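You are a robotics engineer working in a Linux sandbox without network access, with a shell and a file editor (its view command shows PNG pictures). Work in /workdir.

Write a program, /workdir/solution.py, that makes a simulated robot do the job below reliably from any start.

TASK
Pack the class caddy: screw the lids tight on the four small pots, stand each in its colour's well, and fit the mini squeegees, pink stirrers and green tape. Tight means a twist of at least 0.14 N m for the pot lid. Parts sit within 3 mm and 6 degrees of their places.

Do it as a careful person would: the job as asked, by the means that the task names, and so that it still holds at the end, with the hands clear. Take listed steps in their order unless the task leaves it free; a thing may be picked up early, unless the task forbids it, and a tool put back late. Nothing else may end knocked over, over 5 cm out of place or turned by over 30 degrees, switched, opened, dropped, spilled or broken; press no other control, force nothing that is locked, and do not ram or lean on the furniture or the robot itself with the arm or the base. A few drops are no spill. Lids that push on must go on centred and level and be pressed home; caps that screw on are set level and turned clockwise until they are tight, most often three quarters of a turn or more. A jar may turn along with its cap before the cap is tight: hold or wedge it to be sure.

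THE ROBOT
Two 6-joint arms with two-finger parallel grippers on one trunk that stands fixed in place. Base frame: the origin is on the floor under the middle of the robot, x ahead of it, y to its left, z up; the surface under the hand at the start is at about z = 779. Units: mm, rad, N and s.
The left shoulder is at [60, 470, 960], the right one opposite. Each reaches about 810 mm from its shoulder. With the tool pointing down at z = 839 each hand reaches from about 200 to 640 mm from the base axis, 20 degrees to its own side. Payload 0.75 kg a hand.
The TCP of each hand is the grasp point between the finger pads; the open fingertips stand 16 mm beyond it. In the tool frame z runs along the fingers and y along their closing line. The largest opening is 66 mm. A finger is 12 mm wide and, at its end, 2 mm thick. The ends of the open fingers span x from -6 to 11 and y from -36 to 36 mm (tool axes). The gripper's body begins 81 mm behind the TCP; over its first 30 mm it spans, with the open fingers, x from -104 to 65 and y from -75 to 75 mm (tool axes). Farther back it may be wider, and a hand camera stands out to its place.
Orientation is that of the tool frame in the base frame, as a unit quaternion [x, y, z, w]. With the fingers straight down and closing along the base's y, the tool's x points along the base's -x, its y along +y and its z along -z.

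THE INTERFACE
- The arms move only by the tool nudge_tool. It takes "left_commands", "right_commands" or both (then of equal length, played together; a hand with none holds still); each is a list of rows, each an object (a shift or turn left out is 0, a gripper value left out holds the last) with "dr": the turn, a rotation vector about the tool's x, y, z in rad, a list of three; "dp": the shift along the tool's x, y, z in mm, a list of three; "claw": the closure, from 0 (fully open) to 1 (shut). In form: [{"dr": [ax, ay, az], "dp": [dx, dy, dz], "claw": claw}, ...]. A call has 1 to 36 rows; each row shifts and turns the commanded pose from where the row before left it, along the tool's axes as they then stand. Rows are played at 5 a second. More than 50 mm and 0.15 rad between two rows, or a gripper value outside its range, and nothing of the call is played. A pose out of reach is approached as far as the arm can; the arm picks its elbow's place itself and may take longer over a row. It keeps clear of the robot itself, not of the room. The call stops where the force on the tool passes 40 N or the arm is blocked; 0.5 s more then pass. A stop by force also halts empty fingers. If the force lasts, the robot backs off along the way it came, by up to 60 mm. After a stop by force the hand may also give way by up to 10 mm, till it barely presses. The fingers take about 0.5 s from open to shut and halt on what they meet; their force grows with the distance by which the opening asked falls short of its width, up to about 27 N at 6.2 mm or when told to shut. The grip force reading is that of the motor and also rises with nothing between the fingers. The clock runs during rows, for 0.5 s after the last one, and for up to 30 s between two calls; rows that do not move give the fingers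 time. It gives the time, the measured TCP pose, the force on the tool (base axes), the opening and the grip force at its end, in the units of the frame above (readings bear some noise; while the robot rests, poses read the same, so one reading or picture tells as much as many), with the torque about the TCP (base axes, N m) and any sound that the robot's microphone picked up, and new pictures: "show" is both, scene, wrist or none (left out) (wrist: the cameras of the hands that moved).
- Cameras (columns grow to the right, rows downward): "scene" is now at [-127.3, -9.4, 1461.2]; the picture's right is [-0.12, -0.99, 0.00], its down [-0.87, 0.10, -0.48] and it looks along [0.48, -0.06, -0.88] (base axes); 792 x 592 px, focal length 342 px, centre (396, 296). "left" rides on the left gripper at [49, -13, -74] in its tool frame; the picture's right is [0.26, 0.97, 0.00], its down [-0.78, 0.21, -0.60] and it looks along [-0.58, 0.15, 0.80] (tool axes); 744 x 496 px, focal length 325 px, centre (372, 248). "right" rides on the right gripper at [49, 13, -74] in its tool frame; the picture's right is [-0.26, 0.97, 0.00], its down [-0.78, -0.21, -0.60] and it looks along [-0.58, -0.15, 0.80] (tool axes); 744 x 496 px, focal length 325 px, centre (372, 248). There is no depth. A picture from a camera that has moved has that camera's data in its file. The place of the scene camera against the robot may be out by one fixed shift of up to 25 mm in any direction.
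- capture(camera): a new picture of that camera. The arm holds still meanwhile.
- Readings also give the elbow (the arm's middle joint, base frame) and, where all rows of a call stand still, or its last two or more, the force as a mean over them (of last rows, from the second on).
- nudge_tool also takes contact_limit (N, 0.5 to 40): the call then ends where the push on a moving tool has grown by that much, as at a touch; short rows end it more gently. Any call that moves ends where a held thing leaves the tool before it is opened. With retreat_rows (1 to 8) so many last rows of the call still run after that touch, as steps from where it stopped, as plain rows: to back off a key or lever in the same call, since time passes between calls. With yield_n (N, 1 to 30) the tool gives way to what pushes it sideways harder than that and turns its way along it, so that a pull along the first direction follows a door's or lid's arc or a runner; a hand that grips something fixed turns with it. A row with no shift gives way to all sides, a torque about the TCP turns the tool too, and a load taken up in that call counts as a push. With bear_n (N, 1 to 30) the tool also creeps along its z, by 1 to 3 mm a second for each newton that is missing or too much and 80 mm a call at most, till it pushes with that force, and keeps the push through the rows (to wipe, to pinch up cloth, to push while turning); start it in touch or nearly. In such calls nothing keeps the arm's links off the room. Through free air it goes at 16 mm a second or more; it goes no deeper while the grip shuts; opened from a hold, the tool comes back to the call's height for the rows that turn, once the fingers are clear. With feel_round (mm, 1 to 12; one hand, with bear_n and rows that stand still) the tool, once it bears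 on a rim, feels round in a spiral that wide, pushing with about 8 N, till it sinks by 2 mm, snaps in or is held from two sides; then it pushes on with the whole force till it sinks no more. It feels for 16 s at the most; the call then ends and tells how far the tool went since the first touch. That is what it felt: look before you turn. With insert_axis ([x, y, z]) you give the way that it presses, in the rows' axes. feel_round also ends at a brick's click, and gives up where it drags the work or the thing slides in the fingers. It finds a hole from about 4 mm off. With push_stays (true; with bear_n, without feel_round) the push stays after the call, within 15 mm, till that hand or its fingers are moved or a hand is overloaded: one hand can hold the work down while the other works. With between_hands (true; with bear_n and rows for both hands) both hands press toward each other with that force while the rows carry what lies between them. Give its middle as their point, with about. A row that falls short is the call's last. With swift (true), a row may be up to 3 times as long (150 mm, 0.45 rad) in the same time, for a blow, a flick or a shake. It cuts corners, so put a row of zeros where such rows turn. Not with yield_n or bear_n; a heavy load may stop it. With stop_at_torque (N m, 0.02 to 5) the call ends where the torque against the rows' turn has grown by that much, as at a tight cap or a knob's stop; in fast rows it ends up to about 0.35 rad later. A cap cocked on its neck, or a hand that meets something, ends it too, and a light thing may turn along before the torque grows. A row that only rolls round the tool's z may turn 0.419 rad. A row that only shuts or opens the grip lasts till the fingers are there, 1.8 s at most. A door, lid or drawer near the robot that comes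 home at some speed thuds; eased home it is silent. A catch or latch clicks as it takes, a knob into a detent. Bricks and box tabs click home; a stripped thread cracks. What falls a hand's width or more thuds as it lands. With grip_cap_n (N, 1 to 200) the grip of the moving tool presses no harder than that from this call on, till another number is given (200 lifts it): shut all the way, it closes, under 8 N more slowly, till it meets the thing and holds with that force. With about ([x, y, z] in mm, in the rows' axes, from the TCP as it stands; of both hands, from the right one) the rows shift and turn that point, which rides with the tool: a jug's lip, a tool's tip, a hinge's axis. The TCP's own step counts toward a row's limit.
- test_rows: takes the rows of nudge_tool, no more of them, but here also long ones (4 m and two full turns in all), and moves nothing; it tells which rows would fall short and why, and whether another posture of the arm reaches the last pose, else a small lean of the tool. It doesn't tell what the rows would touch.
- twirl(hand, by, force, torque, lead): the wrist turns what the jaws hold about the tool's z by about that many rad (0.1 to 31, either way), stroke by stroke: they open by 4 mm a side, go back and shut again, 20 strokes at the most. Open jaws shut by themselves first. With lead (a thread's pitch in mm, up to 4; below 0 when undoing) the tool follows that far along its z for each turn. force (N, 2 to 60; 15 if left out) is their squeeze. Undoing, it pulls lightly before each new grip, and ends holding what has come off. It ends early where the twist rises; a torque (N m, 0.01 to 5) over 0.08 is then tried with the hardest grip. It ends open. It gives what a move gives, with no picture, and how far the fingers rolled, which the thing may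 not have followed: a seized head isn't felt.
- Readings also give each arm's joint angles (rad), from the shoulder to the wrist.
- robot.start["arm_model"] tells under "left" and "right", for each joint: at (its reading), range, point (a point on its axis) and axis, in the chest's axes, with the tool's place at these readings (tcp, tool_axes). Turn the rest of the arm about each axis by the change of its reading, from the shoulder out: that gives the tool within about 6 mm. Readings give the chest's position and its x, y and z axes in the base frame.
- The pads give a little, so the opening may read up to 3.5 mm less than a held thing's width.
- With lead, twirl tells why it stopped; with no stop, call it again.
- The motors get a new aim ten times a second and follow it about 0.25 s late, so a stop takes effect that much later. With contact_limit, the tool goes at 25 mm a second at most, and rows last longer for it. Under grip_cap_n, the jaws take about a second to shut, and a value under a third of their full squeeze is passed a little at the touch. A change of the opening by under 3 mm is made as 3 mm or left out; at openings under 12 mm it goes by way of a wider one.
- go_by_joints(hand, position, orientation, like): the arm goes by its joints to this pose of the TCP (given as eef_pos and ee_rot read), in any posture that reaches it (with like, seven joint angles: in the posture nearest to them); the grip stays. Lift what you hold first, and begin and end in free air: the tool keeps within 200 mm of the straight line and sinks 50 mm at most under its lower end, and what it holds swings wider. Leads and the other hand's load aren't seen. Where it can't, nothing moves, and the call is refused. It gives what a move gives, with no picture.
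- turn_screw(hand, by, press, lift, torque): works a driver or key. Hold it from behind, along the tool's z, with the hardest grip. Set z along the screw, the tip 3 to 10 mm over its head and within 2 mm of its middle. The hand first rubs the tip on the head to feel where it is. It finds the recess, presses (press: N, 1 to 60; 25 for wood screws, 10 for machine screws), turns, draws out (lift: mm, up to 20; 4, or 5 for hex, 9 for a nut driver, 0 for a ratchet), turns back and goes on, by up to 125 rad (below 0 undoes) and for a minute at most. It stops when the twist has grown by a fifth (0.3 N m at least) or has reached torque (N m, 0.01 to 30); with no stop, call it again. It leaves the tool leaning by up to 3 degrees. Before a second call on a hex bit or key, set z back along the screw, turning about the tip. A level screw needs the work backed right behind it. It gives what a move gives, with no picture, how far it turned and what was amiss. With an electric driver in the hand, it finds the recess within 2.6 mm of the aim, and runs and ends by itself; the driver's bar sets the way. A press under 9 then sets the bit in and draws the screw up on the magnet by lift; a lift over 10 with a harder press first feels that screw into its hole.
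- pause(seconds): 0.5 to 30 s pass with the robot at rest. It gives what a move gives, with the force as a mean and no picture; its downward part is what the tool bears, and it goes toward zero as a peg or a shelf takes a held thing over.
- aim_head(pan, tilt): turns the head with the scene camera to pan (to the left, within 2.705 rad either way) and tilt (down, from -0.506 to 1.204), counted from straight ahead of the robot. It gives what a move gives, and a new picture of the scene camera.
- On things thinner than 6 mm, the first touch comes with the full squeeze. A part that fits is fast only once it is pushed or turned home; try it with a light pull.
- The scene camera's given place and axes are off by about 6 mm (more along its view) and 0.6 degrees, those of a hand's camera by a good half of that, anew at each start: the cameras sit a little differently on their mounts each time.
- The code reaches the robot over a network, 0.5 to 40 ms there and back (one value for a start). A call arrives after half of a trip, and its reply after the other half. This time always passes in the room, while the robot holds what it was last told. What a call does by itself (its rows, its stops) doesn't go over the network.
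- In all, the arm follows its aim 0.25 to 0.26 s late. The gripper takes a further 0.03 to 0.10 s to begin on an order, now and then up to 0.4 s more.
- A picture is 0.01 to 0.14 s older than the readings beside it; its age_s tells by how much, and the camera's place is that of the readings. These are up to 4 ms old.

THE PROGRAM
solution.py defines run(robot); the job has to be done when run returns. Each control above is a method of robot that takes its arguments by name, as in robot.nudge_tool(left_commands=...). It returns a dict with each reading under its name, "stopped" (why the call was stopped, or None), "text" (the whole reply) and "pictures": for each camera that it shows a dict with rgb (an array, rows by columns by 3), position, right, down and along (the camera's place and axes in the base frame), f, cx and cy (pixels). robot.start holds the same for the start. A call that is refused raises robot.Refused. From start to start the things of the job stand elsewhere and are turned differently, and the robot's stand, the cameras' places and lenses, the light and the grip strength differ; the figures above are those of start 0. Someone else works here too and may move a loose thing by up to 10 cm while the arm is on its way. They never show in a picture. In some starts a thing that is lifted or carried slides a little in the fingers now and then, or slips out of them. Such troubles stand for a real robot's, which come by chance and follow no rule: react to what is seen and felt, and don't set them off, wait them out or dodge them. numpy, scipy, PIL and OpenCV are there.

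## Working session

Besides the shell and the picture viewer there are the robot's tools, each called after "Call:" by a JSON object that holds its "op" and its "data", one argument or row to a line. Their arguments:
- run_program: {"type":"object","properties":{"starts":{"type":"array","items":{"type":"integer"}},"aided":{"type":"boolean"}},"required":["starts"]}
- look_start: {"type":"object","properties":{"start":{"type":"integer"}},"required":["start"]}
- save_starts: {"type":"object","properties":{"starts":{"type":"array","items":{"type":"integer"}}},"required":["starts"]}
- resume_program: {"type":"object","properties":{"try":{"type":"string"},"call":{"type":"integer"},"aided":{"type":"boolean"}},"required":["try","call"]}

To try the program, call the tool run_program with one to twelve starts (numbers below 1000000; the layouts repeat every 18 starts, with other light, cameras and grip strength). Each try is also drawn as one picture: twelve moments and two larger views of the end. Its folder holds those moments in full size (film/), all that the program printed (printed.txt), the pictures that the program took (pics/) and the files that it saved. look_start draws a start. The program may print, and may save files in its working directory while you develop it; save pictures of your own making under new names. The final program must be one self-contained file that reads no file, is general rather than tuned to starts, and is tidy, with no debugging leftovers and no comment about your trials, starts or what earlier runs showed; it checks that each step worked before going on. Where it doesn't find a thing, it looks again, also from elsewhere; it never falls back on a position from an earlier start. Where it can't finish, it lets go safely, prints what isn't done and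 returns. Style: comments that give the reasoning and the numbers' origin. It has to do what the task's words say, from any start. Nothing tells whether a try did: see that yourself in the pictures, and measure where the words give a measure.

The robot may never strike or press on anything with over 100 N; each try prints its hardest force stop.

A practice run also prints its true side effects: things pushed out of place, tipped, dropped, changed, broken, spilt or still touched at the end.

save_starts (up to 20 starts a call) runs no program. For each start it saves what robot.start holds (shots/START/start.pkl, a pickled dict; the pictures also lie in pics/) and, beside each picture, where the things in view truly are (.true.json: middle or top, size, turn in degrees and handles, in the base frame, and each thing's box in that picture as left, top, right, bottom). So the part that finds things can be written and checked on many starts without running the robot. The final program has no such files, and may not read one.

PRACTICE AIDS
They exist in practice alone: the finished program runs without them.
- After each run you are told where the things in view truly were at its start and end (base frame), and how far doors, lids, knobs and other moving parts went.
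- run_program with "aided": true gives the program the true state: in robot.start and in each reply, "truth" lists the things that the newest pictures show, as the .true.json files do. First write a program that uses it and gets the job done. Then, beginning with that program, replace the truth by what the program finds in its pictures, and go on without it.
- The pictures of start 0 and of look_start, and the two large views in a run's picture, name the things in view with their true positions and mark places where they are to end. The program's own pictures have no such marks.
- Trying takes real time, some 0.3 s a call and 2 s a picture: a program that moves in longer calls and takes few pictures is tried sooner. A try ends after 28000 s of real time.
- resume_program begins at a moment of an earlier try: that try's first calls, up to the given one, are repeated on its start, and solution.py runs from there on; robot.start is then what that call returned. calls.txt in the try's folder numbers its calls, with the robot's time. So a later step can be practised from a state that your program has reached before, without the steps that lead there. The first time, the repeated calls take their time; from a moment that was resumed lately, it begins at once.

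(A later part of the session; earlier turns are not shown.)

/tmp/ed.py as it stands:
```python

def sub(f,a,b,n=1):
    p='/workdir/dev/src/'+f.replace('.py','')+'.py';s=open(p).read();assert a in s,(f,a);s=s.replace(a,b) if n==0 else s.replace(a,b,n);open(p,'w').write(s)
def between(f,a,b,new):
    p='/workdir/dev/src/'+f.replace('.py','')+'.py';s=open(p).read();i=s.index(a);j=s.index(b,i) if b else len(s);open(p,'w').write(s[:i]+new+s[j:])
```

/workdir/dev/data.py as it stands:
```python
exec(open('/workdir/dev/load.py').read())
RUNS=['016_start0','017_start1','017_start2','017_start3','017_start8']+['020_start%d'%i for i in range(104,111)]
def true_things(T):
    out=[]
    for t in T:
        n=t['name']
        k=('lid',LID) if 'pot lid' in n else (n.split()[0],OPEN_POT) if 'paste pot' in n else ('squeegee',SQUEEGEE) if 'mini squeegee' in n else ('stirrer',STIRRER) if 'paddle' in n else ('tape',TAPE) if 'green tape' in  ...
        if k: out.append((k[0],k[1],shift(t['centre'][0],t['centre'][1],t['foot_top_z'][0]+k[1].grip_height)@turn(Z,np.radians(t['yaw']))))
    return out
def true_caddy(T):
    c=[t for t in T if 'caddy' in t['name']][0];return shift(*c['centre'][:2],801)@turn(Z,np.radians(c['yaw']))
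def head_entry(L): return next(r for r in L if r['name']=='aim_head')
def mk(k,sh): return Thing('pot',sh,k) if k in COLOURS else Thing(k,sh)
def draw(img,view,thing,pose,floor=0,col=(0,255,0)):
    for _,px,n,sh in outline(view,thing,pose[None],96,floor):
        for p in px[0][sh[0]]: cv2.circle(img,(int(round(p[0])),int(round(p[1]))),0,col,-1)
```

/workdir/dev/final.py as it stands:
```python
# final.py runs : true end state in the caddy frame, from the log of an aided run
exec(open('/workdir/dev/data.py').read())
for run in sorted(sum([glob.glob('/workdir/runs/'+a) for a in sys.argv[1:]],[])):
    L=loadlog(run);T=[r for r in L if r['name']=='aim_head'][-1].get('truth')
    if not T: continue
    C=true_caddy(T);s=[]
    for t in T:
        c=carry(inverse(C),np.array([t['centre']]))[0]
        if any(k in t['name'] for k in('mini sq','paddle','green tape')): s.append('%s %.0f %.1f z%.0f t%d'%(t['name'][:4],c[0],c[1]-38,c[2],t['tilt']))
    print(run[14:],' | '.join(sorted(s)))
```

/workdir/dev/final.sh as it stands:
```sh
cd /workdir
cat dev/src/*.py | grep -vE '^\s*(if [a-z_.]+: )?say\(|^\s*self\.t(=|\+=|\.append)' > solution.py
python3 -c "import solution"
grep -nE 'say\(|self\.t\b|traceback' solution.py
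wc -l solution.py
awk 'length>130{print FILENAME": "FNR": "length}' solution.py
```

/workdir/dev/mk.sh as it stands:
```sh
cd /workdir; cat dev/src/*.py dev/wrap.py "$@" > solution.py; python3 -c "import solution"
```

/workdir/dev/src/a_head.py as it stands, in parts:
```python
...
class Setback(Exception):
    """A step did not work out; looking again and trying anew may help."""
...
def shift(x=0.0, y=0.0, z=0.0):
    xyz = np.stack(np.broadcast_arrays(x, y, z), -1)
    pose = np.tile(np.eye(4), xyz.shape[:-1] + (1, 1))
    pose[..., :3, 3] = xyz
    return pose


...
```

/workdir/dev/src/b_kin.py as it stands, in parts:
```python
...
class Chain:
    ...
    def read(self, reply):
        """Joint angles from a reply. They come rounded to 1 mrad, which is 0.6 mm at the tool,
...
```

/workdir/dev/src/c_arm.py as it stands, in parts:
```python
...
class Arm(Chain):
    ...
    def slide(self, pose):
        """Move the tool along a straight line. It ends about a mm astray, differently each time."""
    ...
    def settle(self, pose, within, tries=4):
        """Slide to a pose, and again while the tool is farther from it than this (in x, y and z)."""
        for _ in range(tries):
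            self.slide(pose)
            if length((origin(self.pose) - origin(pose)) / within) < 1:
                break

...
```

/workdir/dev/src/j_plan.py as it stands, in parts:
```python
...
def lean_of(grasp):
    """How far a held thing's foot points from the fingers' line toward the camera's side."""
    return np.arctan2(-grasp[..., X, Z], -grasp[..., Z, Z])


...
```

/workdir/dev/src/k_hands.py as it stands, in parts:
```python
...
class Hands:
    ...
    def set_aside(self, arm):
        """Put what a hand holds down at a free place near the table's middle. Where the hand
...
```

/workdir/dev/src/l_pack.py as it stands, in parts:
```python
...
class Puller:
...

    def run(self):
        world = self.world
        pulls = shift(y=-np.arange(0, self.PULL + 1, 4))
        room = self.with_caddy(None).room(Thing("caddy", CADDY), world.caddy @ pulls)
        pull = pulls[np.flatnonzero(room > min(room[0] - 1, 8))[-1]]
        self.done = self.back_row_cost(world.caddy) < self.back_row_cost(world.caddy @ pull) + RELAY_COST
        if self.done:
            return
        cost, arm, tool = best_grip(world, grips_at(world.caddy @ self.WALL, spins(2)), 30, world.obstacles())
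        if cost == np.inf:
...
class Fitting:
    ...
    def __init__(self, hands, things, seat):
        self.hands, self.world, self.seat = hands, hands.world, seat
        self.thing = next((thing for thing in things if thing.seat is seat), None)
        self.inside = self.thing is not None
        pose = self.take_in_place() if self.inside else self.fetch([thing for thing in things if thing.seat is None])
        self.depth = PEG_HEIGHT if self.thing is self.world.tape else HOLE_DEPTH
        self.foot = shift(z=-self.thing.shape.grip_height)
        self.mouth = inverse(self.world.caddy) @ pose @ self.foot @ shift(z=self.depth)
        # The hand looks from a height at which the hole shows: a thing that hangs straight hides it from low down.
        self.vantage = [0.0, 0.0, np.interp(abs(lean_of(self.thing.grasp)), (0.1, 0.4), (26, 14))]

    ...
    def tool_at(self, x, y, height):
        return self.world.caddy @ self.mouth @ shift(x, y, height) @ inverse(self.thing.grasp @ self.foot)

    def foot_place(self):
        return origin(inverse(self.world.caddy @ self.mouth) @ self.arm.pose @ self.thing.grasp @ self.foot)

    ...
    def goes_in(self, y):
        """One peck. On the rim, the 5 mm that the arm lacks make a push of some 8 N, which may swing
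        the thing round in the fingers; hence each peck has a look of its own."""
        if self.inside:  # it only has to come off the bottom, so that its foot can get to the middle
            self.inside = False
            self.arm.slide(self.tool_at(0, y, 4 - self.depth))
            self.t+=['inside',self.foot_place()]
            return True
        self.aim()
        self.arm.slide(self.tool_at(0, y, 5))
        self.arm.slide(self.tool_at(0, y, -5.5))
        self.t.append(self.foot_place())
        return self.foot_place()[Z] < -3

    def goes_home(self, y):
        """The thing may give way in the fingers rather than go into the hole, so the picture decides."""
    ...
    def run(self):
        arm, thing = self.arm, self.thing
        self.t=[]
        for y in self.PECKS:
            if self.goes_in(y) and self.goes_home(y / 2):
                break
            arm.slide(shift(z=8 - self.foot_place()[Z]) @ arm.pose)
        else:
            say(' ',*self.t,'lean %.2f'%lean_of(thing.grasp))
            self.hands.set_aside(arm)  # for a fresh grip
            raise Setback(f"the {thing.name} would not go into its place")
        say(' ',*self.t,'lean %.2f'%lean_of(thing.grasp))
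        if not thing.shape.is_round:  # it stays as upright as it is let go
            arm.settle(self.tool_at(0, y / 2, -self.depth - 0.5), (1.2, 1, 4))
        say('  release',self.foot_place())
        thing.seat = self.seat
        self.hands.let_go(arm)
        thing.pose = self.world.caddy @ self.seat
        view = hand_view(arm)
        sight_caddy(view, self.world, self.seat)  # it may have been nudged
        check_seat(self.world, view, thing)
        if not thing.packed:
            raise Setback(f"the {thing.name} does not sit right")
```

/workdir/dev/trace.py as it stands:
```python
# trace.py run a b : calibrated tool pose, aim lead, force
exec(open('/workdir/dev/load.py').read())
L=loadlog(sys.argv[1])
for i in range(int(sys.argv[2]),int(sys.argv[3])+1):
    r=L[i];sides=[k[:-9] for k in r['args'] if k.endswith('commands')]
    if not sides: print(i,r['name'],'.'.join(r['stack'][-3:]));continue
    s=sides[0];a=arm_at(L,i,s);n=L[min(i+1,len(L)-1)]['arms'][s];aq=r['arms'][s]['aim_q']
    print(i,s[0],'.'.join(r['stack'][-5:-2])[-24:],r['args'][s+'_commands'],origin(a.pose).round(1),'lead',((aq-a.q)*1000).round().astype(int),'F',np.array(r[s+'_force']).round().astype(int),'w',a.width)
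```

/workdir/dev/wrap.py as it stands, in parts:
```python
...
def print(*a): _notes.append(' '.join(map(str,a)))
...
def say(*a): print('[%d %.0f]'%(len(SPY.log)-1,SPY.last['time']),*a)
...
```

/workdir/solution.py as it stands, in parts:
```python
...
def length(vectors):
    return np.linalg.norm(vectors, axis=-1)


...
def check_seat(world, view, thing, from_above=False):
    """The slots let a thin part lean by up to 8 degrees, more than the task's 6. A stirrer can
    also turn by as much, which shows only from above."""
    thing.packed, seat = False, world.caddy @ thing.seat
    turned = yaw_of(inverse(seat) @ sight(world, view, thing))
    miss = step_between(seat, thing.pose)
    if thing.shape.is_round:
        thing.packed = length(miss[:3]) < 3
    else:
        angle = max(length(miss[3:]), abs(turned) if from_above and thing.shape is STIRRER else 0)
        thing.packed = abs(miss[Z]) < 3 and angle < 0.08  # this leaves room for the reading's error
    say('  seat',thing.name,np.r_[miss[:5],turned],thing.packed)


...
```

```bash
cd /workdir; python3 - <<'E'
exec(open('/tmp/ed.py').read())
sub('l_pack','''        if self.inside:  # it only has to come off the bottom, so that its foot can get to the middle
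            self.inside = False
            self.arm.slide(self.tool_at(0, y, 4 - self.depth))
            self.t+=['inside',self.foot_place()]
            return True
''','')
between('l_pack','    def run(self):\n        arm, thing = self.arm, self.thing',"        say('  release'",'''    def peck_home(self):
        """Gives the offset along y at which the thing went home."""
        for y in self.PECKS:
            if self.goes_in(y) and self.goes_home(y / 2):
                return y / 2
            self.arm.slide(shift(z=8 - self.foot_place()[Z]) @ self.arm.pose)
        say(' ',*self.t,'lean %.2f'%lean_of(self.thing.grasp))
        self.hands.set_aside(self.arm)  # for a fresh grip
        raise Setback(f"the {self.thing.name} would not go into its place")

    def run(self):
        arm, thing, y = self.arm, self.thing, 0.0
        self.t=[]
        if self.in_place and self.foot_place()[Z] < -self.depth / 2:
            for height in 4, -2:  # it only has to come off the bottom, so that its foot can get to the middle
                arm.slide(self.tool_at(0, y, height - self.depth))
                self.t+=['inside' if height>0 else 'home',self.foot_place()]
        else:
            y = self.peck_home()
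        say(' ',*self.t,'lean %.2f'%lean_of(thing.grasp))
        if not thing.shape.is_round:  # it stays as upright as it is let go
            arm.settle(self.tool_at(0, y, -self.depth - 0.5), (1.2, 1, 4))
''')
sub('l_pack','self.inside','self.in_place',0)
E
grep -n "in_place" dev/src/l_pack.py; sh dev/mk.sh
```

```text
108:        self.in_place = self.thing is not None
109:        pose = self.take_in_place() if self.in_place else self.fetch([thing for thing in things if thing.seat is None])
126:    def take_in_place(self):
217:        if self.in_place and self.foot_place()[Z] < -self.depth / 2:
```

Call:
{"op": "run_program", "data": {
  "starts": [204,201,202,205,206,208],
  "aided": true
}}

```text
start 204: the program ran to its end; ended at 922 s after 649 calls; force stops 0; side effects: none; picture: runs/051_start204/film.png
truly, at the start (base frame, mm): class caddy middle [543.0, 43.0, 800.0], turned -86.0 degrees; red paste pot middle [343.0, 225.0, 797.0], turned -37.0 degrees; yellow paste pot middle [585.0, 254.0, 797.0], turned 177.0 degrees; white paste pot middle [408.0, 135.0, 797.0], turned -52.0 degrees; blue paste pot middle [432.0, 244.0, 797.0], turned 72.0 degrees; mini squeegee middle [480.0, -143.0, 810.0], turned -79.0 degrees; paddle stirrer middle [492.0, -199.0, 826.0], turned -79.0 degrees; mini squeegee middle [529.0, -134.0, 810.0], turned -79.0 degrees; paddle stirrer middle [541.0, -189.0, 826.0], turned -79.0 degrees; green tape roll middle [414.0, -107.0, 786.0], turned 89.0 degrees; pot lid middle [339.0, -87.0, 785.0], turned 31.0 degrees; pot lid middle [412.0, 60.0, 785.0], turned -100.0 degrees; pot lid middle [415.0, -40.0, 785.0], turned -108.0 degrees; pot lid middle [396.0, -222.0, 785.0], turned 76.0 degrees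; drying block middle [510.0, -162.0, 793.0], turned -79.0 degrees
truly, at the end (base frame, mm): class caddy middle [512.0, 40.0, 800.0], turned -86.0 degrees; red paste pot middle [478.0, 128.0, 804.0], turned 92.0 degrees; yellow paste pot middle [482.0, 68.0, 804.0], turned -86.0 degrees; white paste pot middle [487.0, 8.0, 804.0], turned 45.0 degrees; blue paste pot middle [490.0, -51.0, 804.0], turned -53.0 degrees; mini squeegee middle [543.0, 137.0, 812.0], turned -86.0 degrees; paddle stirrer middle [557.0, -61.0, 828.0], turned -83.0 degrees; mini squeegee middle [547.0, 88.0, 812.0], turned -86.0 degrees; paddle stirrer middle [556.0, -25.0, 829.0], turned -88.0 degrees; green tape roll middle [551.0, 27.0, 808.0], turned 79.0 degrees; pot lid middle [482.0, 68.0, 819.0], turned -133.0 degrees; pot lid middle [478.0, 128.0, 819.0], turned 32.0 degrees; pot lid middle [487.0, 8.0, 819.0], turned 40.0 degrees; pot lid middle [490.0, -51.0, 819.0], turned 164.0 degrees; drying block middle [508.0, -162.0, 793.0], turned -80.0 degrees
setbacks 0 not done 0

start 201: the program ran to its end; ended at 1076 s after 790 calls; force stops 0; side effects: none; picture: runs/051_start201/film.png
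truly, at the start (base frame, mm): class caddy middle [516.0, -109.0, 800.0], turned -92.0 degrees; red paste pot middle [375.0, 94.0, 797.0], turned 67.0 degrees; yellow paste pot middle [576.0, 150.0, 797.0], turned -179.0 degrees; white paste pot middle [456.0, 140.0, 797.0], turned -111.0 degrees; blue paste pot middle [574.0, 75.0, 797.0], turned -58.0 degrees; mini squeegee middle [490.0, -292.0, 810.0], turned -83.0 degrees; paddle stirrer middle [497.0, -349.0, 826.0], turned -83.0 degrees; mini squeegee middle [540.0, -286.0, 810.0], turned -83.0 degrees; paddle stirrer middle [547.0, -343.0, 826.0], turned -83.0 degrees; green tape roll middle [387.0, -446.0, 786.0], turned -124.0 degrees; pot lid middle [371.0, -26.0, 785.0], turned 10.0 degrees; pot lid middle [383.0, -99.0, 785.0], turned 10.0 degrees; pot lid middle [372.0, -173.0, 785.0], turned -22.0 degrees; pot lid middle [369.0, -287.0, 785.0], turned -110.0 degrees; drying block middle [518.0, -313.0, 793.0], turned -83.0 degrees
truly, at the end (base frame, mm): class caddy middle [516.0, -109.0, 800.0], turned -92.0 degrees; red paste pot middle [492.0, -18.0, 804.0], turned -171.0 degrees; yellow paste pot middle [489.0, -78.0, 804.0], turned -33.0 degrees; white paste pot middle [488.0, -138.0, 804.0], turned 14.0 degrees; blue paste pot middle [485.0, -197.0, 804.0], turned -14.0 degrees; mini squeegee middle [556.0, -16.0, 812.0], turned -92.0 degrees; paddle stirrer middle [551.0, -179.0, 828.0], turned -94.0 degrees; mini squeegee middle [557.0, -66.0, 812.0], turned -92.0 degrees; paddle stirrer middle [550.0, -213.0, 828.0], turned 88.0 degrees; green tape roll middle [554.0, -126.0, 808.0], turned 131.0 degrees; pot lid middle [492.0, -18.0, 819.0], turned -71.0 degrees; pot lid middle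 [489.0, -78.0, 819.0], turned -136.0 degrees; pot lid middle [488.0, -138.0, 819.0], turned 105.0 degrees; pot lid middle [485.0, -197.0, 819.0], turned 62.0 degrees; drying block middle [518.0, -312.0, 793.0], turned -84.0 degrees
setbacks 4 not done 0

start 202: the program ran to its end; ended at 1183 s after 830 calls; force stops 0; side effects: none; picture: runs/051_start202/film.png
truly, at the start (base frame, mm): class caddy middle [533.0, -71.0, 800.0], turned -100.0 degrees; red paste pot middle [384.0, -208.0, 797.0], turned 99.0 degrees; yellow paste pot middle [564.0, 140.0, 797.0], turned 117.0 degrees; white paste pot middle [394.0, 189.0, 797.0], turned 161.0 degrees; blue paste pot middle [388.0, 106.0, 797.0], turned -32.0 degrees; mini squeegee middle [490.0, -262.0, 810.0], turned -94.0 degrees; paddle stirrer middle [487.0, -319.0, 826.0], turned -94.0 degrees; mini squeegee middle [540.0, -266.0, 810.0], turned -94.0 degrees; paddle stirrer middle [537.0, -322.0, 826.0], turned -94.0 degrees; green tape roll middle [416.0, -302.0, 786.0], turned -116.0 degrees; pot lid middle [392.0, 11.0, 785.0], turned -66.0 degrees; pot lid middle [337.0, -108.0, 785.0], turned -168.0 degrees; pot lid middle [406.0, -105.0, 785.0], turned 79.0 degrees; pot lid middle [402.0, -439.0, 785.0], turned 20.0 degrees; drying block middle [514.0, -288.0, 793.0], turned -94.0 degrees
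truly, at the end (base frame, mm): class caddy middle [533.0, -71.0, 800.0], turned -100.0 degrees; red paste pot middle [521.0, 22.0, 804.0], turned -26.0 degrees; yellow paste pot middle [511.0, -37.0, 804.0], turned -175.0 degrees; white paste pot middle [500.0, -96.0, 804.0], turned -92.0 degrees; blue paste pot middle [490.0, -155.0, 804.0], turned 56.0 degrees; mini squeegee middle [588.0, 15.0, 812.0], turned -100.0 degrees; paddle stirrer middle [553.0, -179.0, 828.0], turned 79.0 degrees; mini squeegee middle [578.0, -33.0, 812.0], turned -100.0 degrees; paddle stirrer middle [558.0, -145.0, 828.0], turned -100.0 degrees; green tape roll middle [568.0, -93.0, 808.0], turned 113.0 degrees; pot lid middle [511.0, -37.0, 819.0], turned 142.0 degrees; pot lid middle [521.0, 22.0, 819.0], turned 162.0 degrees; pot lid middle [500.0, -96.0, 819.0], turned -11.0 degrees; pot lid middle [490.0, -155.0, 819.0], turned -40.0 degrees; drying block middle [514.0, -289.0, 793.0], turned -93.0 degrees
setbacks 7 not done 0

start 205: the program ran to its end; ended at 1168 s after 800 calls; force stops 0; side effects: none; picture: runs/051_start205/film.png
truly, at the start (base frame, mm): class caddy middle [546.0, -29.0, 800.0], turned -86.0 degrees; red paste pot middle [425.0, 93.0, 797.0], turned -73.0 degrees; yellow paste pot middle [357.0, 167.0, 797.0], turned -89.0 degrees; white paste pot middle [424.0, 202.0, 797.0], turned 165.0 degrees; blue paste pot middle [527.0, 167.0, 797.0], turned -111.0 degrees; mini squeegee middle [494.0, -213.0, 810.0], turned -81.0 degrees; paddle stirrer middle [503.0, -270.0, 826.0], turned -81.0 degrees; mini squeegee middle [544.0, -205.0, 810.0], turned -81.0 degrees; paddle stirrer middle [553.0, -262.0, 826.0], turned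 -81.0 degrees; green tape roll middle [321.0, -270.0, 786.0], turned 159.0 degrees; pot lid middle [391.0, -10.0, 785.0], turned 180.0 degrees; pot lid middle [398.0, -97.0, 785.0], turned -96.0 degrees; pot lid middle [422.0, -187.0, 785.0], turned 159.0 degrees; pot lid middle [473.0, -443.0, 785.0], turned 80.0 degrees; drying block middle [523.0, -233.0, 793.0], turned -81.0 degrees
truly, at the end (base frame, mm): class caddy middle [547.0, -29.0, 800.0], turned -86.0 degrees; red paste pot middle [513.0, 59.0, 804.0], turned 58.0 degrees; yellow paste pot middle [516.0, -1.0, 804.0], turned 0.0 degrees; white paste pot middle [521.0, -60.0, 804.0], turned -75.0 degrees; blue paste pot middle [526.0, -121.0, 804.0], turned -54.0 degrees; mini squeegee middle [578.0, 68.0, 812.0], turned -86.0 degrees; paddle stirrer middle [591.0, -130.0, 828.0], turned -85.0 degrees; mini squeegee middle [582.0, 18.0, 812.0], turned -86.0 degrees; paddle stirrer middle [590.0, -95.0, 828.0], turned -89.0 degrees; green tape roll middle [585.0, -43.0, 808.0], turned -65.0 degrees; pot lid middle [513.0, 59.0, 819.0], turned -93.0 degrees; pot lid middle [521.0, -60.0, 819.0], turned 158.0 degrees; pot lid middle [526.0, -121.0, 819.0], turned 46.0 degrees; pot lid middle [516.0, -1.0, 819.0], turned 34.0 degrees; drying block middle [522.0, -233.0, 793.0], turned -81.0 degrees
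setbacks 7 not done 0

start 206: the program ran to its end; ended at 1120 s after 729 calls; force stops 0; side effects: none; picture: runs/051_start206/film.png
truly, at the start (base frame, mm): class caddy middle [588.0, -19.0, 800.0], turned -84.0 degrees; red paste pot middle [408.0, 184.0, 797.0], turned 51.0 degrees; yellow paste pot middle [636.0, 166.0, 797.0], turned 82.0 degrees; white paste pot middle [486.0, 184.0, 797.0], turned 55.0 degrees; blue paste pot middle [414.0, 87.0, 797.0], turned 78.0 degrees; mini squeegee middle [515.0, -245.0, 810.0], turned -79.0 degrees; paddle stirrer middle [526.0, -301.0, 826.0], turned -79.0 degrees; mini squeegee middle [564.0, -235.0, 810.0], turned -79.0 degrees; paddle stirrer middle [575.0, -291.0, 826.0], turned -79.0 degrees; green tape roll middle [654.0, -254.0, 787.0], turned 169.0 degrees; pot lid middle [562.0, 230.0, 785.0], turned 111.0 degrees; pot lid middle [435.0, 9.0, 785.0], turned -93.0 degrees; pot lid middle [491.0, -375.0, 785.0], turned -143.0 degrees; pot lid middle [437.0, -136.0, 785.0], turned -115.0 degrees; drying block middle [544.0, -263.0, 793.0], turned -79.0 degrees
truly, at the end (base frame, mm): class caddy middle [557.0, -29.0, 800.0], turned -85.0 degrees; red paste pot middle [523.0, 58.0, 804.0], turned 143.0 degrees; yellow paste pot middle [527.0, -2.0, 804.0], turned 5.0 degrees; white paste pot middle [532.0, -61.0, 804.0], turned 178.0 degrees; blue paste pot middle [538.0, -121.0, 804.0], turned -166.0 degrees; mini squeegee middle [588.0, 69.0, 812.0], turned -85.0 degrees; paddle stirrer middle [603.0, -129.0, 828.0], turned -88.0 degrees; mini squeegee middle [591.0, 19.0, 812.0], turned -85.0 degrees; paddle stirrer middle [600.0, -93.0, 828.0], turned -87.0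 degrees; green tape roll middle [596.0, -42.0, 808.0], turned 111.0 degrees; pot lid middle [523.0, 58.0, 819.0], turned -146.0 degrees; pot lid middle [527.0, -2.0, 819.0], turned -94.0 degrees; pot lid middle [538.0, -121.0, 819.0], turned 140.0 degrees; pot lid middle [532.0, -61.0, 819.0], turned 139.0 degrees; drying block middle [544.0, -263.0, 793.0], turned -79.0 degrees
setbacks 2 not done 0

start 208: the program ran to its end; ended at 1063 s after 705 calls; force stops 0; side effects: none; picture: runs/051_start208/film.png
truly, at the start (base frame, mm): class caddy middle [530.0, 41.0, 800.0], turned -89.0 degrees; red paste pot middle [581.0, 291.0, 797.0], turned -41.0 degrees; yellow paste pot middle [428.0, 221.0, 797.0], turned 174.0 degrees; white paste pot middle [362.0, 304.0, 797.0], turned 106.0 degrees; blue paste pot middle [355.0, 211.0, 797.0], turned 72.0 degrees; mini squeegee middle [512.0, -176.0, 810.0], turned -103.0 degrees; paddle stirrer middle [500.0, -231.0, 826.0], turned -103.0 degrees; mini squeegee middle [561.0, -187.0, 810.0], turned -103.0 degrees; paddle stirrer middle [548.0, -242.0, 826.0], turned -103.0 degrees; green tape roll middle [410.0, 117.0, 786.0], turned 145.0 degrees; pot lid middle [337.0, 76.0, 785.0], turned -77.0 degrees; pot lid middle [494.0, 288.0, 785.0], turned 105.0 degrees; pot lid middle [393.0, -21.0, 785.0], turned 25.0 degrees; pot lid middle [381.0, -187.0, 785.0], turned -39.0 degrees; drying block middle [531.0, -204.0, 793.0], turned -103.0 degrees
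truly, at the end (base frame, mm): class caddy middle [511.0, 44.0, 800.0], turned -89.0 degrees; red paste pot middle [481.0, 133.0, 804.0], turned 64.0 degrees; yellow paste pot middle [483.0, 74.0, 804.0], turned -70.0 degrees; white paste pot middle [485.0, 14.0, 804.0], turned -156.0 degrees; blue paste pot middle [485.0, -47.0, 804.0], turned -44.0 degrees; mini squeegee middle [547.0, 140.0, 812.0], turned -89.0 degrees; paddle stirrer middle [551.0, -23.0, 828.0], turned -85.0 degrees; mini squeegee middle [549.0, 89.0, 812.0], turned -89.0 degrees; paddle stirrer middle [551.0, -58.0, 829.0], turned -88.0 degrees; green tape roll middle [549.0, 30.0, 808.0], turned 59.0 degrees; pot lid middle [481.0, 133.0, 819.0], turned 99.0 degrees; pot lid middle [483.0, 74.0, 819.0], turned -33.0 degrees; pot lid middle [485.0, 14.0, 819.0], turned 170.0 degrees; pot lid middle [485.0, -47.0, 819.0], turned -87.0 degrees; drying block middle [531.0, -204.0, 793.0], turned -104.0 degrees
setbacks 4 not done 0
```

```bash
cd /workdir; python3 dev/final.py '051*'; for s in 201 202 205 206 208; do echo == $s; grep -E "False|inside|^[a-z]|!!|vantage|caddy fit" runs/051_start$s/notes.txt | cut -c1-150; done
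```

```text
051_start201 gree 16 0.6 z7 t0 | mini -44 1.5 z11 t2 | mini -94 -1.3 z11 t3 | padd 103 -0.4 z27 t0 | padd 69 -0.6 z27 t0
051_start202 gree 16 0.3 z7 t0 | mini -45 -0.3 z11 t0 | mini -94 1.2 z11 t0 | padd 103 0.5 z27 t0 | padd 69 -0.5 z27 t0
051_start204 gree 16 -0.0 z7 t0 | mini -45 0.3 z11 t0 | mini -95 -0.3 z11 t0 | padd 104 -0.2 z27 t0 | padd 68 1.4 z28 t2
051_start205 gree 17 -1.1 z7 t0 | mini -44 0.2 z11 t0 | mini -95 -0.3 z11 t2 | padd 104 -1.2 z27 t0 | padd 69 0.3 z27 t0
051_start206 gree 16 -0.3 z7 t0 | mini -45 0.1 z11 t2 | mini -95 1.4 z11 t0 | padd 104 -0.9 z27 t0 | padd 68 -0.7 z27 t0
051_start208 gree 15 -0.3 z7 t0 | mini -44 0.8 z11 t0 | mini -95 -0.3 z11 t0 | padd 103 0.2 z28 t0 | padd 68 0.8 z27 t0
== 201
fit a squeegee at -95 mm: the squeegee would not go into its place
[571 796]   seat squeegee [ 0.66  3.93 -0.18 -0.11  0.02  0.03] False
fit a squeegee at -95 mm: the squeegee does not sit right
[588 820]   inside [-0.43 -0.3  -9.35] home [ -1.21  -0.07 -14.34] lean -0.91
[690 957]   seat stirrer [-0.33 -6.04  0.32  0.1  -0.01 -0.02] False
fit a stirrer at +103 mm: the stirrer does not sit right
[708 980]   inside [ -0.86   0.3  -10.73] home [ -0.04  -0.41 -14.76] lean -0.00
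[759 1033]   seat squeegee [ 0.43  3.04  0.02 -0.09  0.01  0.01] False
inspect the caddy: not everything sits right
[778 1057]   inside [ -0.63   0.73 -10.97] home [  0.54  -0.9  -15.37] lean 0.79
== 202
[551 805]   seat squeegee [ 0.41  6.11 -0.58 -0.17  0.01 -0.11] False
fit a squeegee at -45 mm: the squeegee does not sit right
[571 831]   inside [-0.42 -0.76 -9.81] home [ -1.05  -0.25 -14.07] lean -1.06
[576 835]   seat squeegee [ 0.07 -4.79 -0.61  0.14  0.   -0.01] False
fit a squeegee at -45 mm: the squeegee does not sit right
[596 862]   inside [  0.4   -0.87 -10.11] home [ -0.47   0.43 -16.53] lean -0.92
[682 966]   seat yellow pot [-3.59 -0.31 -0.01 -0.    0.    0.15] False
inspect the caddy: not everything sits right
[701 995]   inside [ -0.78   0.92 -14.15] home [ -0.19   0.34 -14.11] lean 0.26
[709 1005]   seat yellow pot [-3.65 -0.34 -0.06  0.04 -0.   -0.14] False
inspect the caddy: not everything sits right
[731 1037]   inside [ -0.82  -1.02 -11.35] home [ -0.22  -1.87 -14.93] lean 0.25
[739 1048]   seat yellow pot [-3.39 -0.13 -0.01 -0.02 -0.   -0.15] False
inspect the caddy: not everything sits right
[758 1076]   inside [ -0.14   0.99 -10.78] home [  0.22  -0.53 -14.51] lean 0.27
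[766 1087]   seat yellow pot [-3.53 -0.19 -0.03 -0.    0.   -0.15] False
inspect the caddy: not everything sits right
[785 1117]   inside [  0.79   0.21 -11.46] home [  0.12  -0.7  -13.87] lean 0.27
[793 1127]   seat yellow pot [-3.82 -0.17 -0.05 -0.01 -0.    0.14] False
inspect the caddy: not everything sits right
[819 1162]   inside [ -0.27   0.14 -10.73] home [ -0.28  -0.98 -14.49] lean 0.26
== 205
[484 736]   seat squeegee [ 0.75  3.47  0.1  -0.1   0.02  0.04] False
fit a squeegee at -95 mm: the squeegee does not sit right
[501 758]   inside [ 0.44 -0.7  -9.92] home [  0.45  -0.   -14.67] lean -0.79
[553 843]   seat squeegee [-0.35  5.1  -0.53 -0.15 -0.01  0.11] False
fit a squeegee at -45 mm: the squeegee does not sit right
[570 866]   inside [ 0.56  0.4  -9.24] home [  0.48  -0.07 -14.78] lean -1.05
[618 918]   caddy fit 0.0 0
[618 918]   vantage [-20   0  14]
[631 928]   caddy fit 0.0 0
[658 969]   seat squeegee [ 0.14  4.95  0.04 -0.14  0.    0.02] False
inspect the caddy: not everything sits right
[673 992]   caddy fit 0.0 0
[676 994]   caddy fit 0.0 0
[681 999]   inside [  0.22  -0.42 -10.63] home [ -1.04  -1.16 -12.96] lean 0.78
[686 1004]   caddy fit 0.0 0
[690 1012]   seat squeegee [ 0.72 -2.83  0.08  0.08  0.02 -0.01] False
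inspect the caddy: not everything sits right
[711 1043]   inside [ 0.46  0.44 -8.98] home [  0.35   0.89 -15.07] lean -1.05
[716 1048]   seat squeegee [-0.11 -4.93 -0.35  0.14 -0.    0.02] False
fit a squeegee at -45 mm: the squeegee does not sit right
[733 1073]   inside [ -0.25   0.06 -10.94] home [ -0.13  -0.19 -14.84] lean -0.92
[742 1088]   seat squeegee [ 0.07  3.18  0.1  -0.09  0.    0.01] False
inspect the caddy: not everything sits right
[757 1111]   caddy fit 0.0 0
[765 1119]   inside [ -0.83   0.82 -10.08] home [ -0.42   0.29 -16.27] lean 0.66
[770 1123]   seat squeegee [-0.11 -4.62 -0.29  0.13 -0.   -0.01] False
fit a squeegee at -95 mm: the squeegee does not sit right
[787 1144]   inside [  0.44   0.61 -10.78] home [ -0.05  -0.85 -15.18] lean 0.66
== 206
[547 833]   seat squeegee [ 0.31  4.48  0.44 -0.13  0.01 -0.05] False
fit a squeegee at -95 mm: the squeegee does not sit right
[564 857]   inside [ -1.03  -0.27 -10.65] home [  0.28   0.99 -13.94] lean -0.79
[667 1008]   caddy fit 0.0 0
[696 1059]   seat squeegee [ 0.04 -3.45 -0.01  0.1   0.   -0.  ] False
inspect the caddy: not everything sits right
[716 1092]   inside [ 0.63 -0.52 -8.81] home [ -0.34   0.2  -14.41] lean -1.05
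== 208
shut the white pot for packing: the fingers met something on their way to the lid
fit a squeegee at -45 mm: the squeegee is not where it was seen
[616 934]   caddy fit 0.0 0
[616 934]   seat stirrer [ 0.77  5.89  0.1  -0.1   0.01  0.01] False
fit a stirrer at +103 mm: the stirrer does not sit right
[628 949]   caddy fit 0.0 0
[633 955]   inside [  0.74   0.16 -10.9 ] home [  0.27   0.47 -15.62] lean 0.66
[672 1011]   seat squeegee [ 1.03 -2.82 -0.02  0.08  0.03  0.  ] False
inspect the caddy: not everything sits right
[692 1040]   inside [  0.75   0.54 -10.93] home [ -0.43  -0.9  -14.81] lean 0.13
[697 1044]   caddy fit 0.0 0
```

```bash
cd /workdir; python3 dev/see.py 051_start202 682,709,827 1.6 "(180,0,560,230)"; cp /tmp/ov.png /tmp/ov1.png; grep -B6 -A3 "would not go" runs/051_start201/notes.txt | cut -c1-900; grep -B3 -A3 -E "met something|is not where" runs/051_start208/notes.txt | cut -c1-200
```

```text
[446 663] fit a blue pot at +90 mm
[463 684]   [ 1.54  0.42 -6.29] home [  0.26  -0.67 -14.15] lean -0.01
[463 684]   release [  0.22  -0.45 -14.15]
[467 688]   seat blue pot [-0.31 -0.24  1.15 -0.01  0.01 -0.15] True
[467 688] fit a squeegee at -95 mm
[530 742]   [ 0.69 -2.14 -0.78] [ 1.42 -1.22 -0.64] [ 0.4  -3.06 -0.49] [ 1.89  0.96 -0.43] [-0.91 -1.71 -0.26] [ 3.19 -4.08 -0.14] [ 2.36  0.6  -0.11] [ 1.86 -1.72  0.24] [ 1.66  1.88 -0.31] [1.14 1.69 0.08] lean 1.00
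fit a squeegee at -95 mm: the squeegee would not go into its place
[539 756] SETBACK ['run', 'peck_home']
[546 762] fit a squeegee at -95 mm
[566 791]   [ -1.01   0.08 -10.07] home [  0.37  -1.37 -14.94] lean 0.79
[157 275]   sank 5.9 depth 10.6
[181 307]   twists [0.32] friction 0.04
[195 327] shut the white pot for packing
shut the white pot for packing: the fingers met something on their way to the lid
[205 342] SETBACK ['set_lid', 'bring', 'pick', 'seize']
[212 348] shut the white pot for packing
[246 395]   set [-0.12 -0.29  1.52] grasp [ 0.5  -0.14 11.79] -0.02
--
[504 762]   release [ -0.58   0.08 -14.44]
[508 765]   seat squeegee [ 0.46 -1.73  0.13  0.05  0.01 -0.01] True
[508 765] fit a squeegee at -45 mm
fit a squeegee at -45 mm: the squeegee is not where it was seen
[534 814] SETBACK ['__init__', 'fetch', 'bring', 'pick', 'seize', 'sight']
[541 820] fit a squeegee at -45 mm
[562 874]   [ 0.43  0.03 -4.83] home [ -0.14  -0.59 -14.8 ] lean 0.91
```

View /tmp/ov1.png

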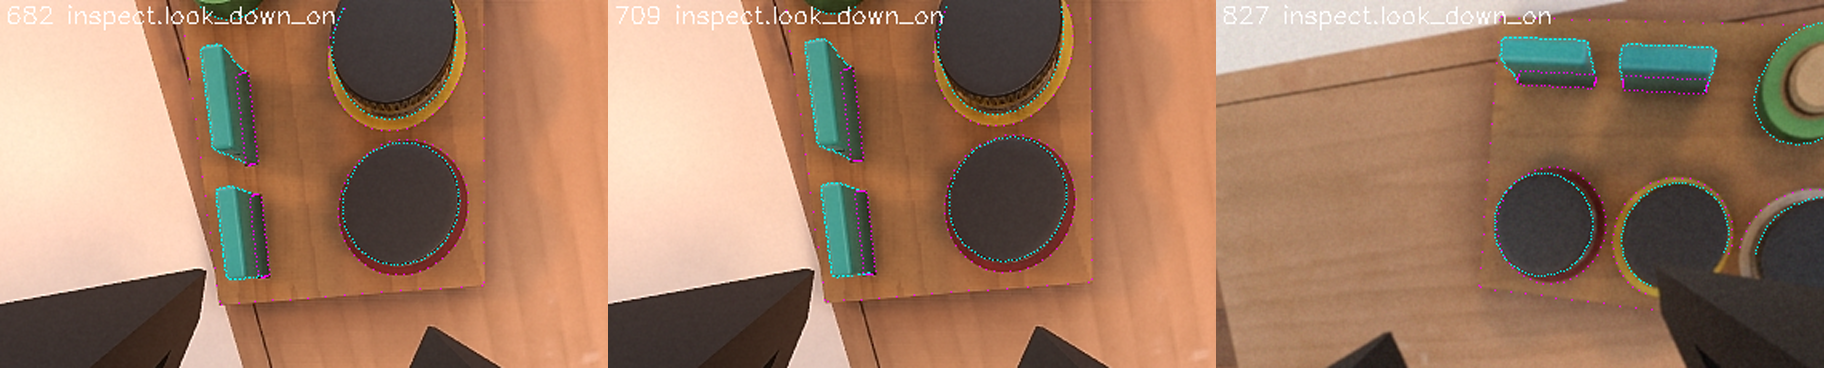

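```bash
cd /workdir; python3 dev/trace.py 051_start208 198 207 | cut -c1-220; python3 dev/see.py 051_start208 195-218,526-545 0.5; python3 - <<'E'
import pickle
L=pickle.load(open('/workdir/runs/051_start208/log.pkl','rb'))
for i in range(195,220):
    if L[i]['pictures']: print(i,[(t['centre'],t.get('tilt')) for t in L[i].get('truth',[]) if 'lid' in t['name'] and t['centre'][2]<800])
for i in range(520,546):
    if L[i]['pictures']: print(i,[(t['centre'],t.get('tilt'),t['yaw']) for t in L[i].get('truth',[]) if 'mini sq' in t['name'] and t['centre'][2]!=812])
E
```

```text
198 r bring.pick.seize 2 [ 368.  -406.6 1071.5] lead [  1 -13  -8  -5   2   4] F [3 2 0] w 65.6
199 r seize.travel.follow 13 [395.3 -22.3 846.1] lead [ -4 -16   4  -1 -17  -2] F [ -9 -12   1] w 65.6
200 capture pick.seize.hand_view
201 r seize.slide.follow 2 [396.2 -23.6 816.3] lead [ -1  -9   6   4 -10   4] F [2 2 4] w 65.6
202 r settle.slide.follow 2 [395.8 -23.6 796.6] lead [ 5 -6 -1  1 -5  3] F [1 2 4] w 65.6
203 r settle.slide.follow 1 [397.  -21.5 796.7] lead [  4  -9 -17  -2  -1   0] F [-5 -9  2] w 65.6
204 r settle.slide.follow 1 [395.8 -20.9 801. ] lead [  3 -36 -16   1  -2  -1] F [ 1  0 -6] w 65.6
205 r settle.slide.follow 1 [396.8 -19.6 801.7] lead [  2  -4 -10  -4 -10   1] F [ -9 -12   2] w 65.6
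206 l run.work.attempt 1 [ 364.2  406.2 1072. ] lead [  0 -15 -10  -1   6  -3] F [ 4 -1  1] w 52.7
207 go_by_joints attempt.back_off.agree_on_aim
197 [([393.0, -21.0, 785.0], 0), ([381.0, -187.0, 785.0], 0)]
200 [([393.0, -21.0, 785.0], 0), ([381.0, -187.0, 785.0], 0)]
214 [([393.0, -21.0, 785.0], 0), ([381.0, -187.0, 785.0], 0)]
217 [([393.0, -21.0, 785.0], 0), ([381.0, -187.0, 785.0], 0)]
525 [([386.0, -103.0, 803.0], 87, 59.0)]
534 [([353.0, -29.0, 783.0], 87, 61.0)]
543 [([345.0, -10.0, 783.0], 87, 60.0)]
545 [([345.0, -10.0, 783.0], 87, 60.0)]
```

View /tmp/ov.png

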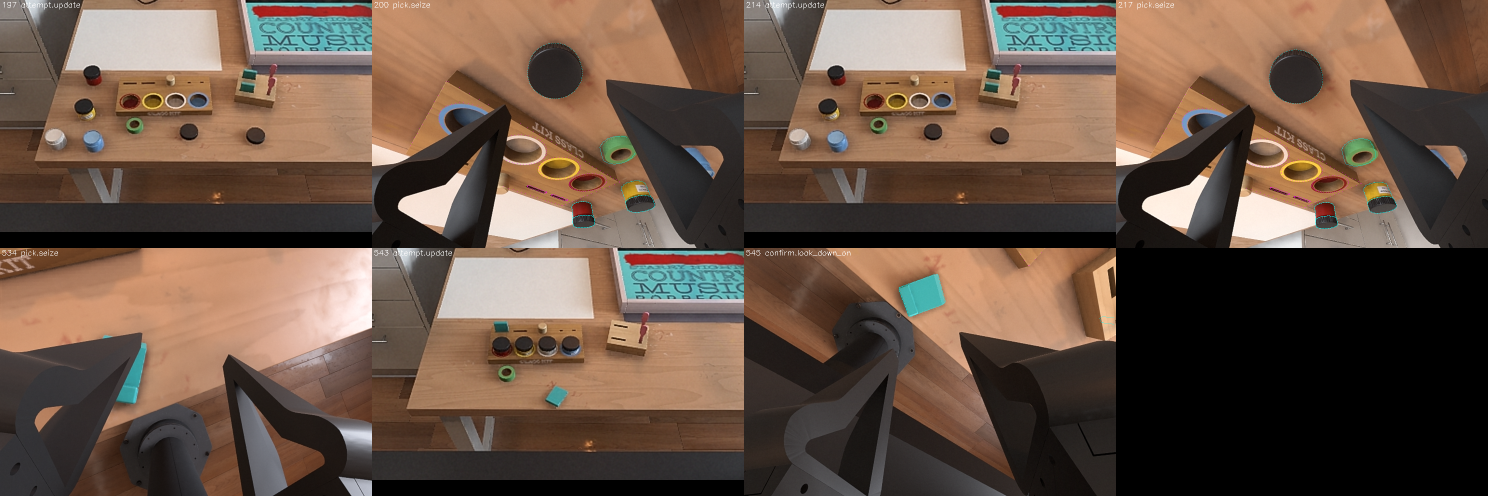

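```bash
cd /workdir; python3 - <<'E'
exec(open('/tmp/ed.py').read())
sub('l_pack','''    if thing.shape.is_round:
        thing.packed = length(miss[:3]) < 3
''','''    if thing.shape.is_round:  # once it is in, it has under 1 mm of play, and the wide view from above reads it poorly
        thing.packed = length(miss[:3]) < (6 if from_above else 3)
''')
E
sh dev/final.sh; cp solution.py dev/old/final_052.py; cp -r dev/src dev/old/src_052; sed -n '/    def best_vantage/,/^# ---/p' solution.py | head -100
```

```text
2246 solution.py
    def best_vantage(self, view, tried):
        """Where else the hand can stand for its camera to see the caddy past the fingers and the pots."""
        world, arm = self.world, self.arm
        places = np.array(list(itertools.product(range(-40, 41, 20), range(-60, 61, 15), (14, 26, 40))))
        ways = self.tool_at(*np.moveaxis(np.linspace(places, [0, 0, 9], 5), -1, 0))
        free = gaps(ways, world.balls(arm), world.obstacles()).min((0, -1)) > 3
        free &= reached(arm.solve(ways[0])) & (length(places[:, None] - tried).min(1) > 18)
        scores = np.full(len(places), -np.inf)
        for i in np.flatnonzero(free):
            there = copy.copy(view)
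            there.camera = ways[0, i] @ arm.mount
            shows = there.without(world.standing()).shows(there.project(MARKS, world.caddy))
            scores[i] = min(shows @ nearness(self.seat), 30) - length(places[i]) / 10  # 30: two slots' worth
        return places[np.argmax(scores)] if free.any() else tried[0]

    def aim(self):
        tried = []
        for _ in range(3):
            self.world.travel(self.arm, self.arm.solve(self.tool_at(*self.vantage)))
            view = hand_view(self.arm)
            self.hands.sight_load(view, self.arm)
            if sight_caddy(view, self.world, self.seat):
                return
            tried.append(self.vantage)
            self.vantage = self.best_vantage(view, tried)
        raise Setback("the caddy is not where it was seen")

    def goes_in(self, y):
        """One peck. On the rim, the 5 mm that the arm lacks make a push of some 8 N, which may swing
        the thing round in the fingers; hence each peck has a look of its own."""
        self.aim()
        self.arm.slide(self.tool_at(0, y, 5))
        self.arm.slide(self.tool_at(0, y, -5.5))
        return self.foot_place()[Z] < -3

    def goes_home(self, y):
        """The thing may give way in the fingers rather than go into the hole, so the picture decides."""
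        grasp = self.thing.grasp
        # A finger may come to rest on a lid first. From half way in, a round thing slides home by itself.
        enough = -self.depth / 2 if self.thing.shape.is_round else -self.depth + 2.5
        for _ in range(2):
            self.arm.slide(self.tool_at(0, y, -self.depth - 2))
            self.hands.sight_load(hand_view(self.arm), self.arm, CADDY_TOP + 1.5)
            if self.foot_place()[Z] < enough:
                # With its foot hidden, only how far it has slid is seen better than before.
                self.thing.grasp = grasp @ shift(z=step_between(grasp, self.thing.grasp)[Z])
                return True
            if self.foot_place()[Z] > -3 or length(self.foot_place()[:2]) > 4:
                break
        return False

    def peck_home(self):
        """Gives the offset along y at which the thing went home."""
        for y in self.PECKS:
            if self.goes_in(y) and self.goes_home(y / 2):
                return y / 2
            self.arm.slide(shift(z=8 - self.foot_place()[Z]) @ self.arm.pose)
        self.hands.set_aside(self.arm)  # for a fresh grip
        raise Setback(f"the {self.thing.name} would not go into its place")

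    def run(self):
        arm, thing, y = self.arm, self.thing, 0.0
        if self.in_place and self.foot_place()[Z] < -self.depth / 2:
            for height in 4, -2:  # it only has to come off the bottom, so that its foot can get to the middle
                arm.slide(self.tool_at(0, y, height - self.depth))
        else:
            y = self.peck_home()
        if not thing.shape.is_round:  # it stays as upright as it is let go
            arm.settle(self.tool_at(0, y, -self.depth - 0.5), (1.2, 1, 4))
        thing.seat = self.seat
        self.hands.let_go(arm)
        thing.pose = self.world.caddy @ self.seat
        view = hand_view(arm)
        sight_caddy(view, self.world, self.seat)  # it may have been nudged
        check_seat(self.world, view, thing)
        if not thing.packed:
            raise Setback(f"the {thing.name} does not sit right")


# ---------------------------------------------------------------------------------------------
```

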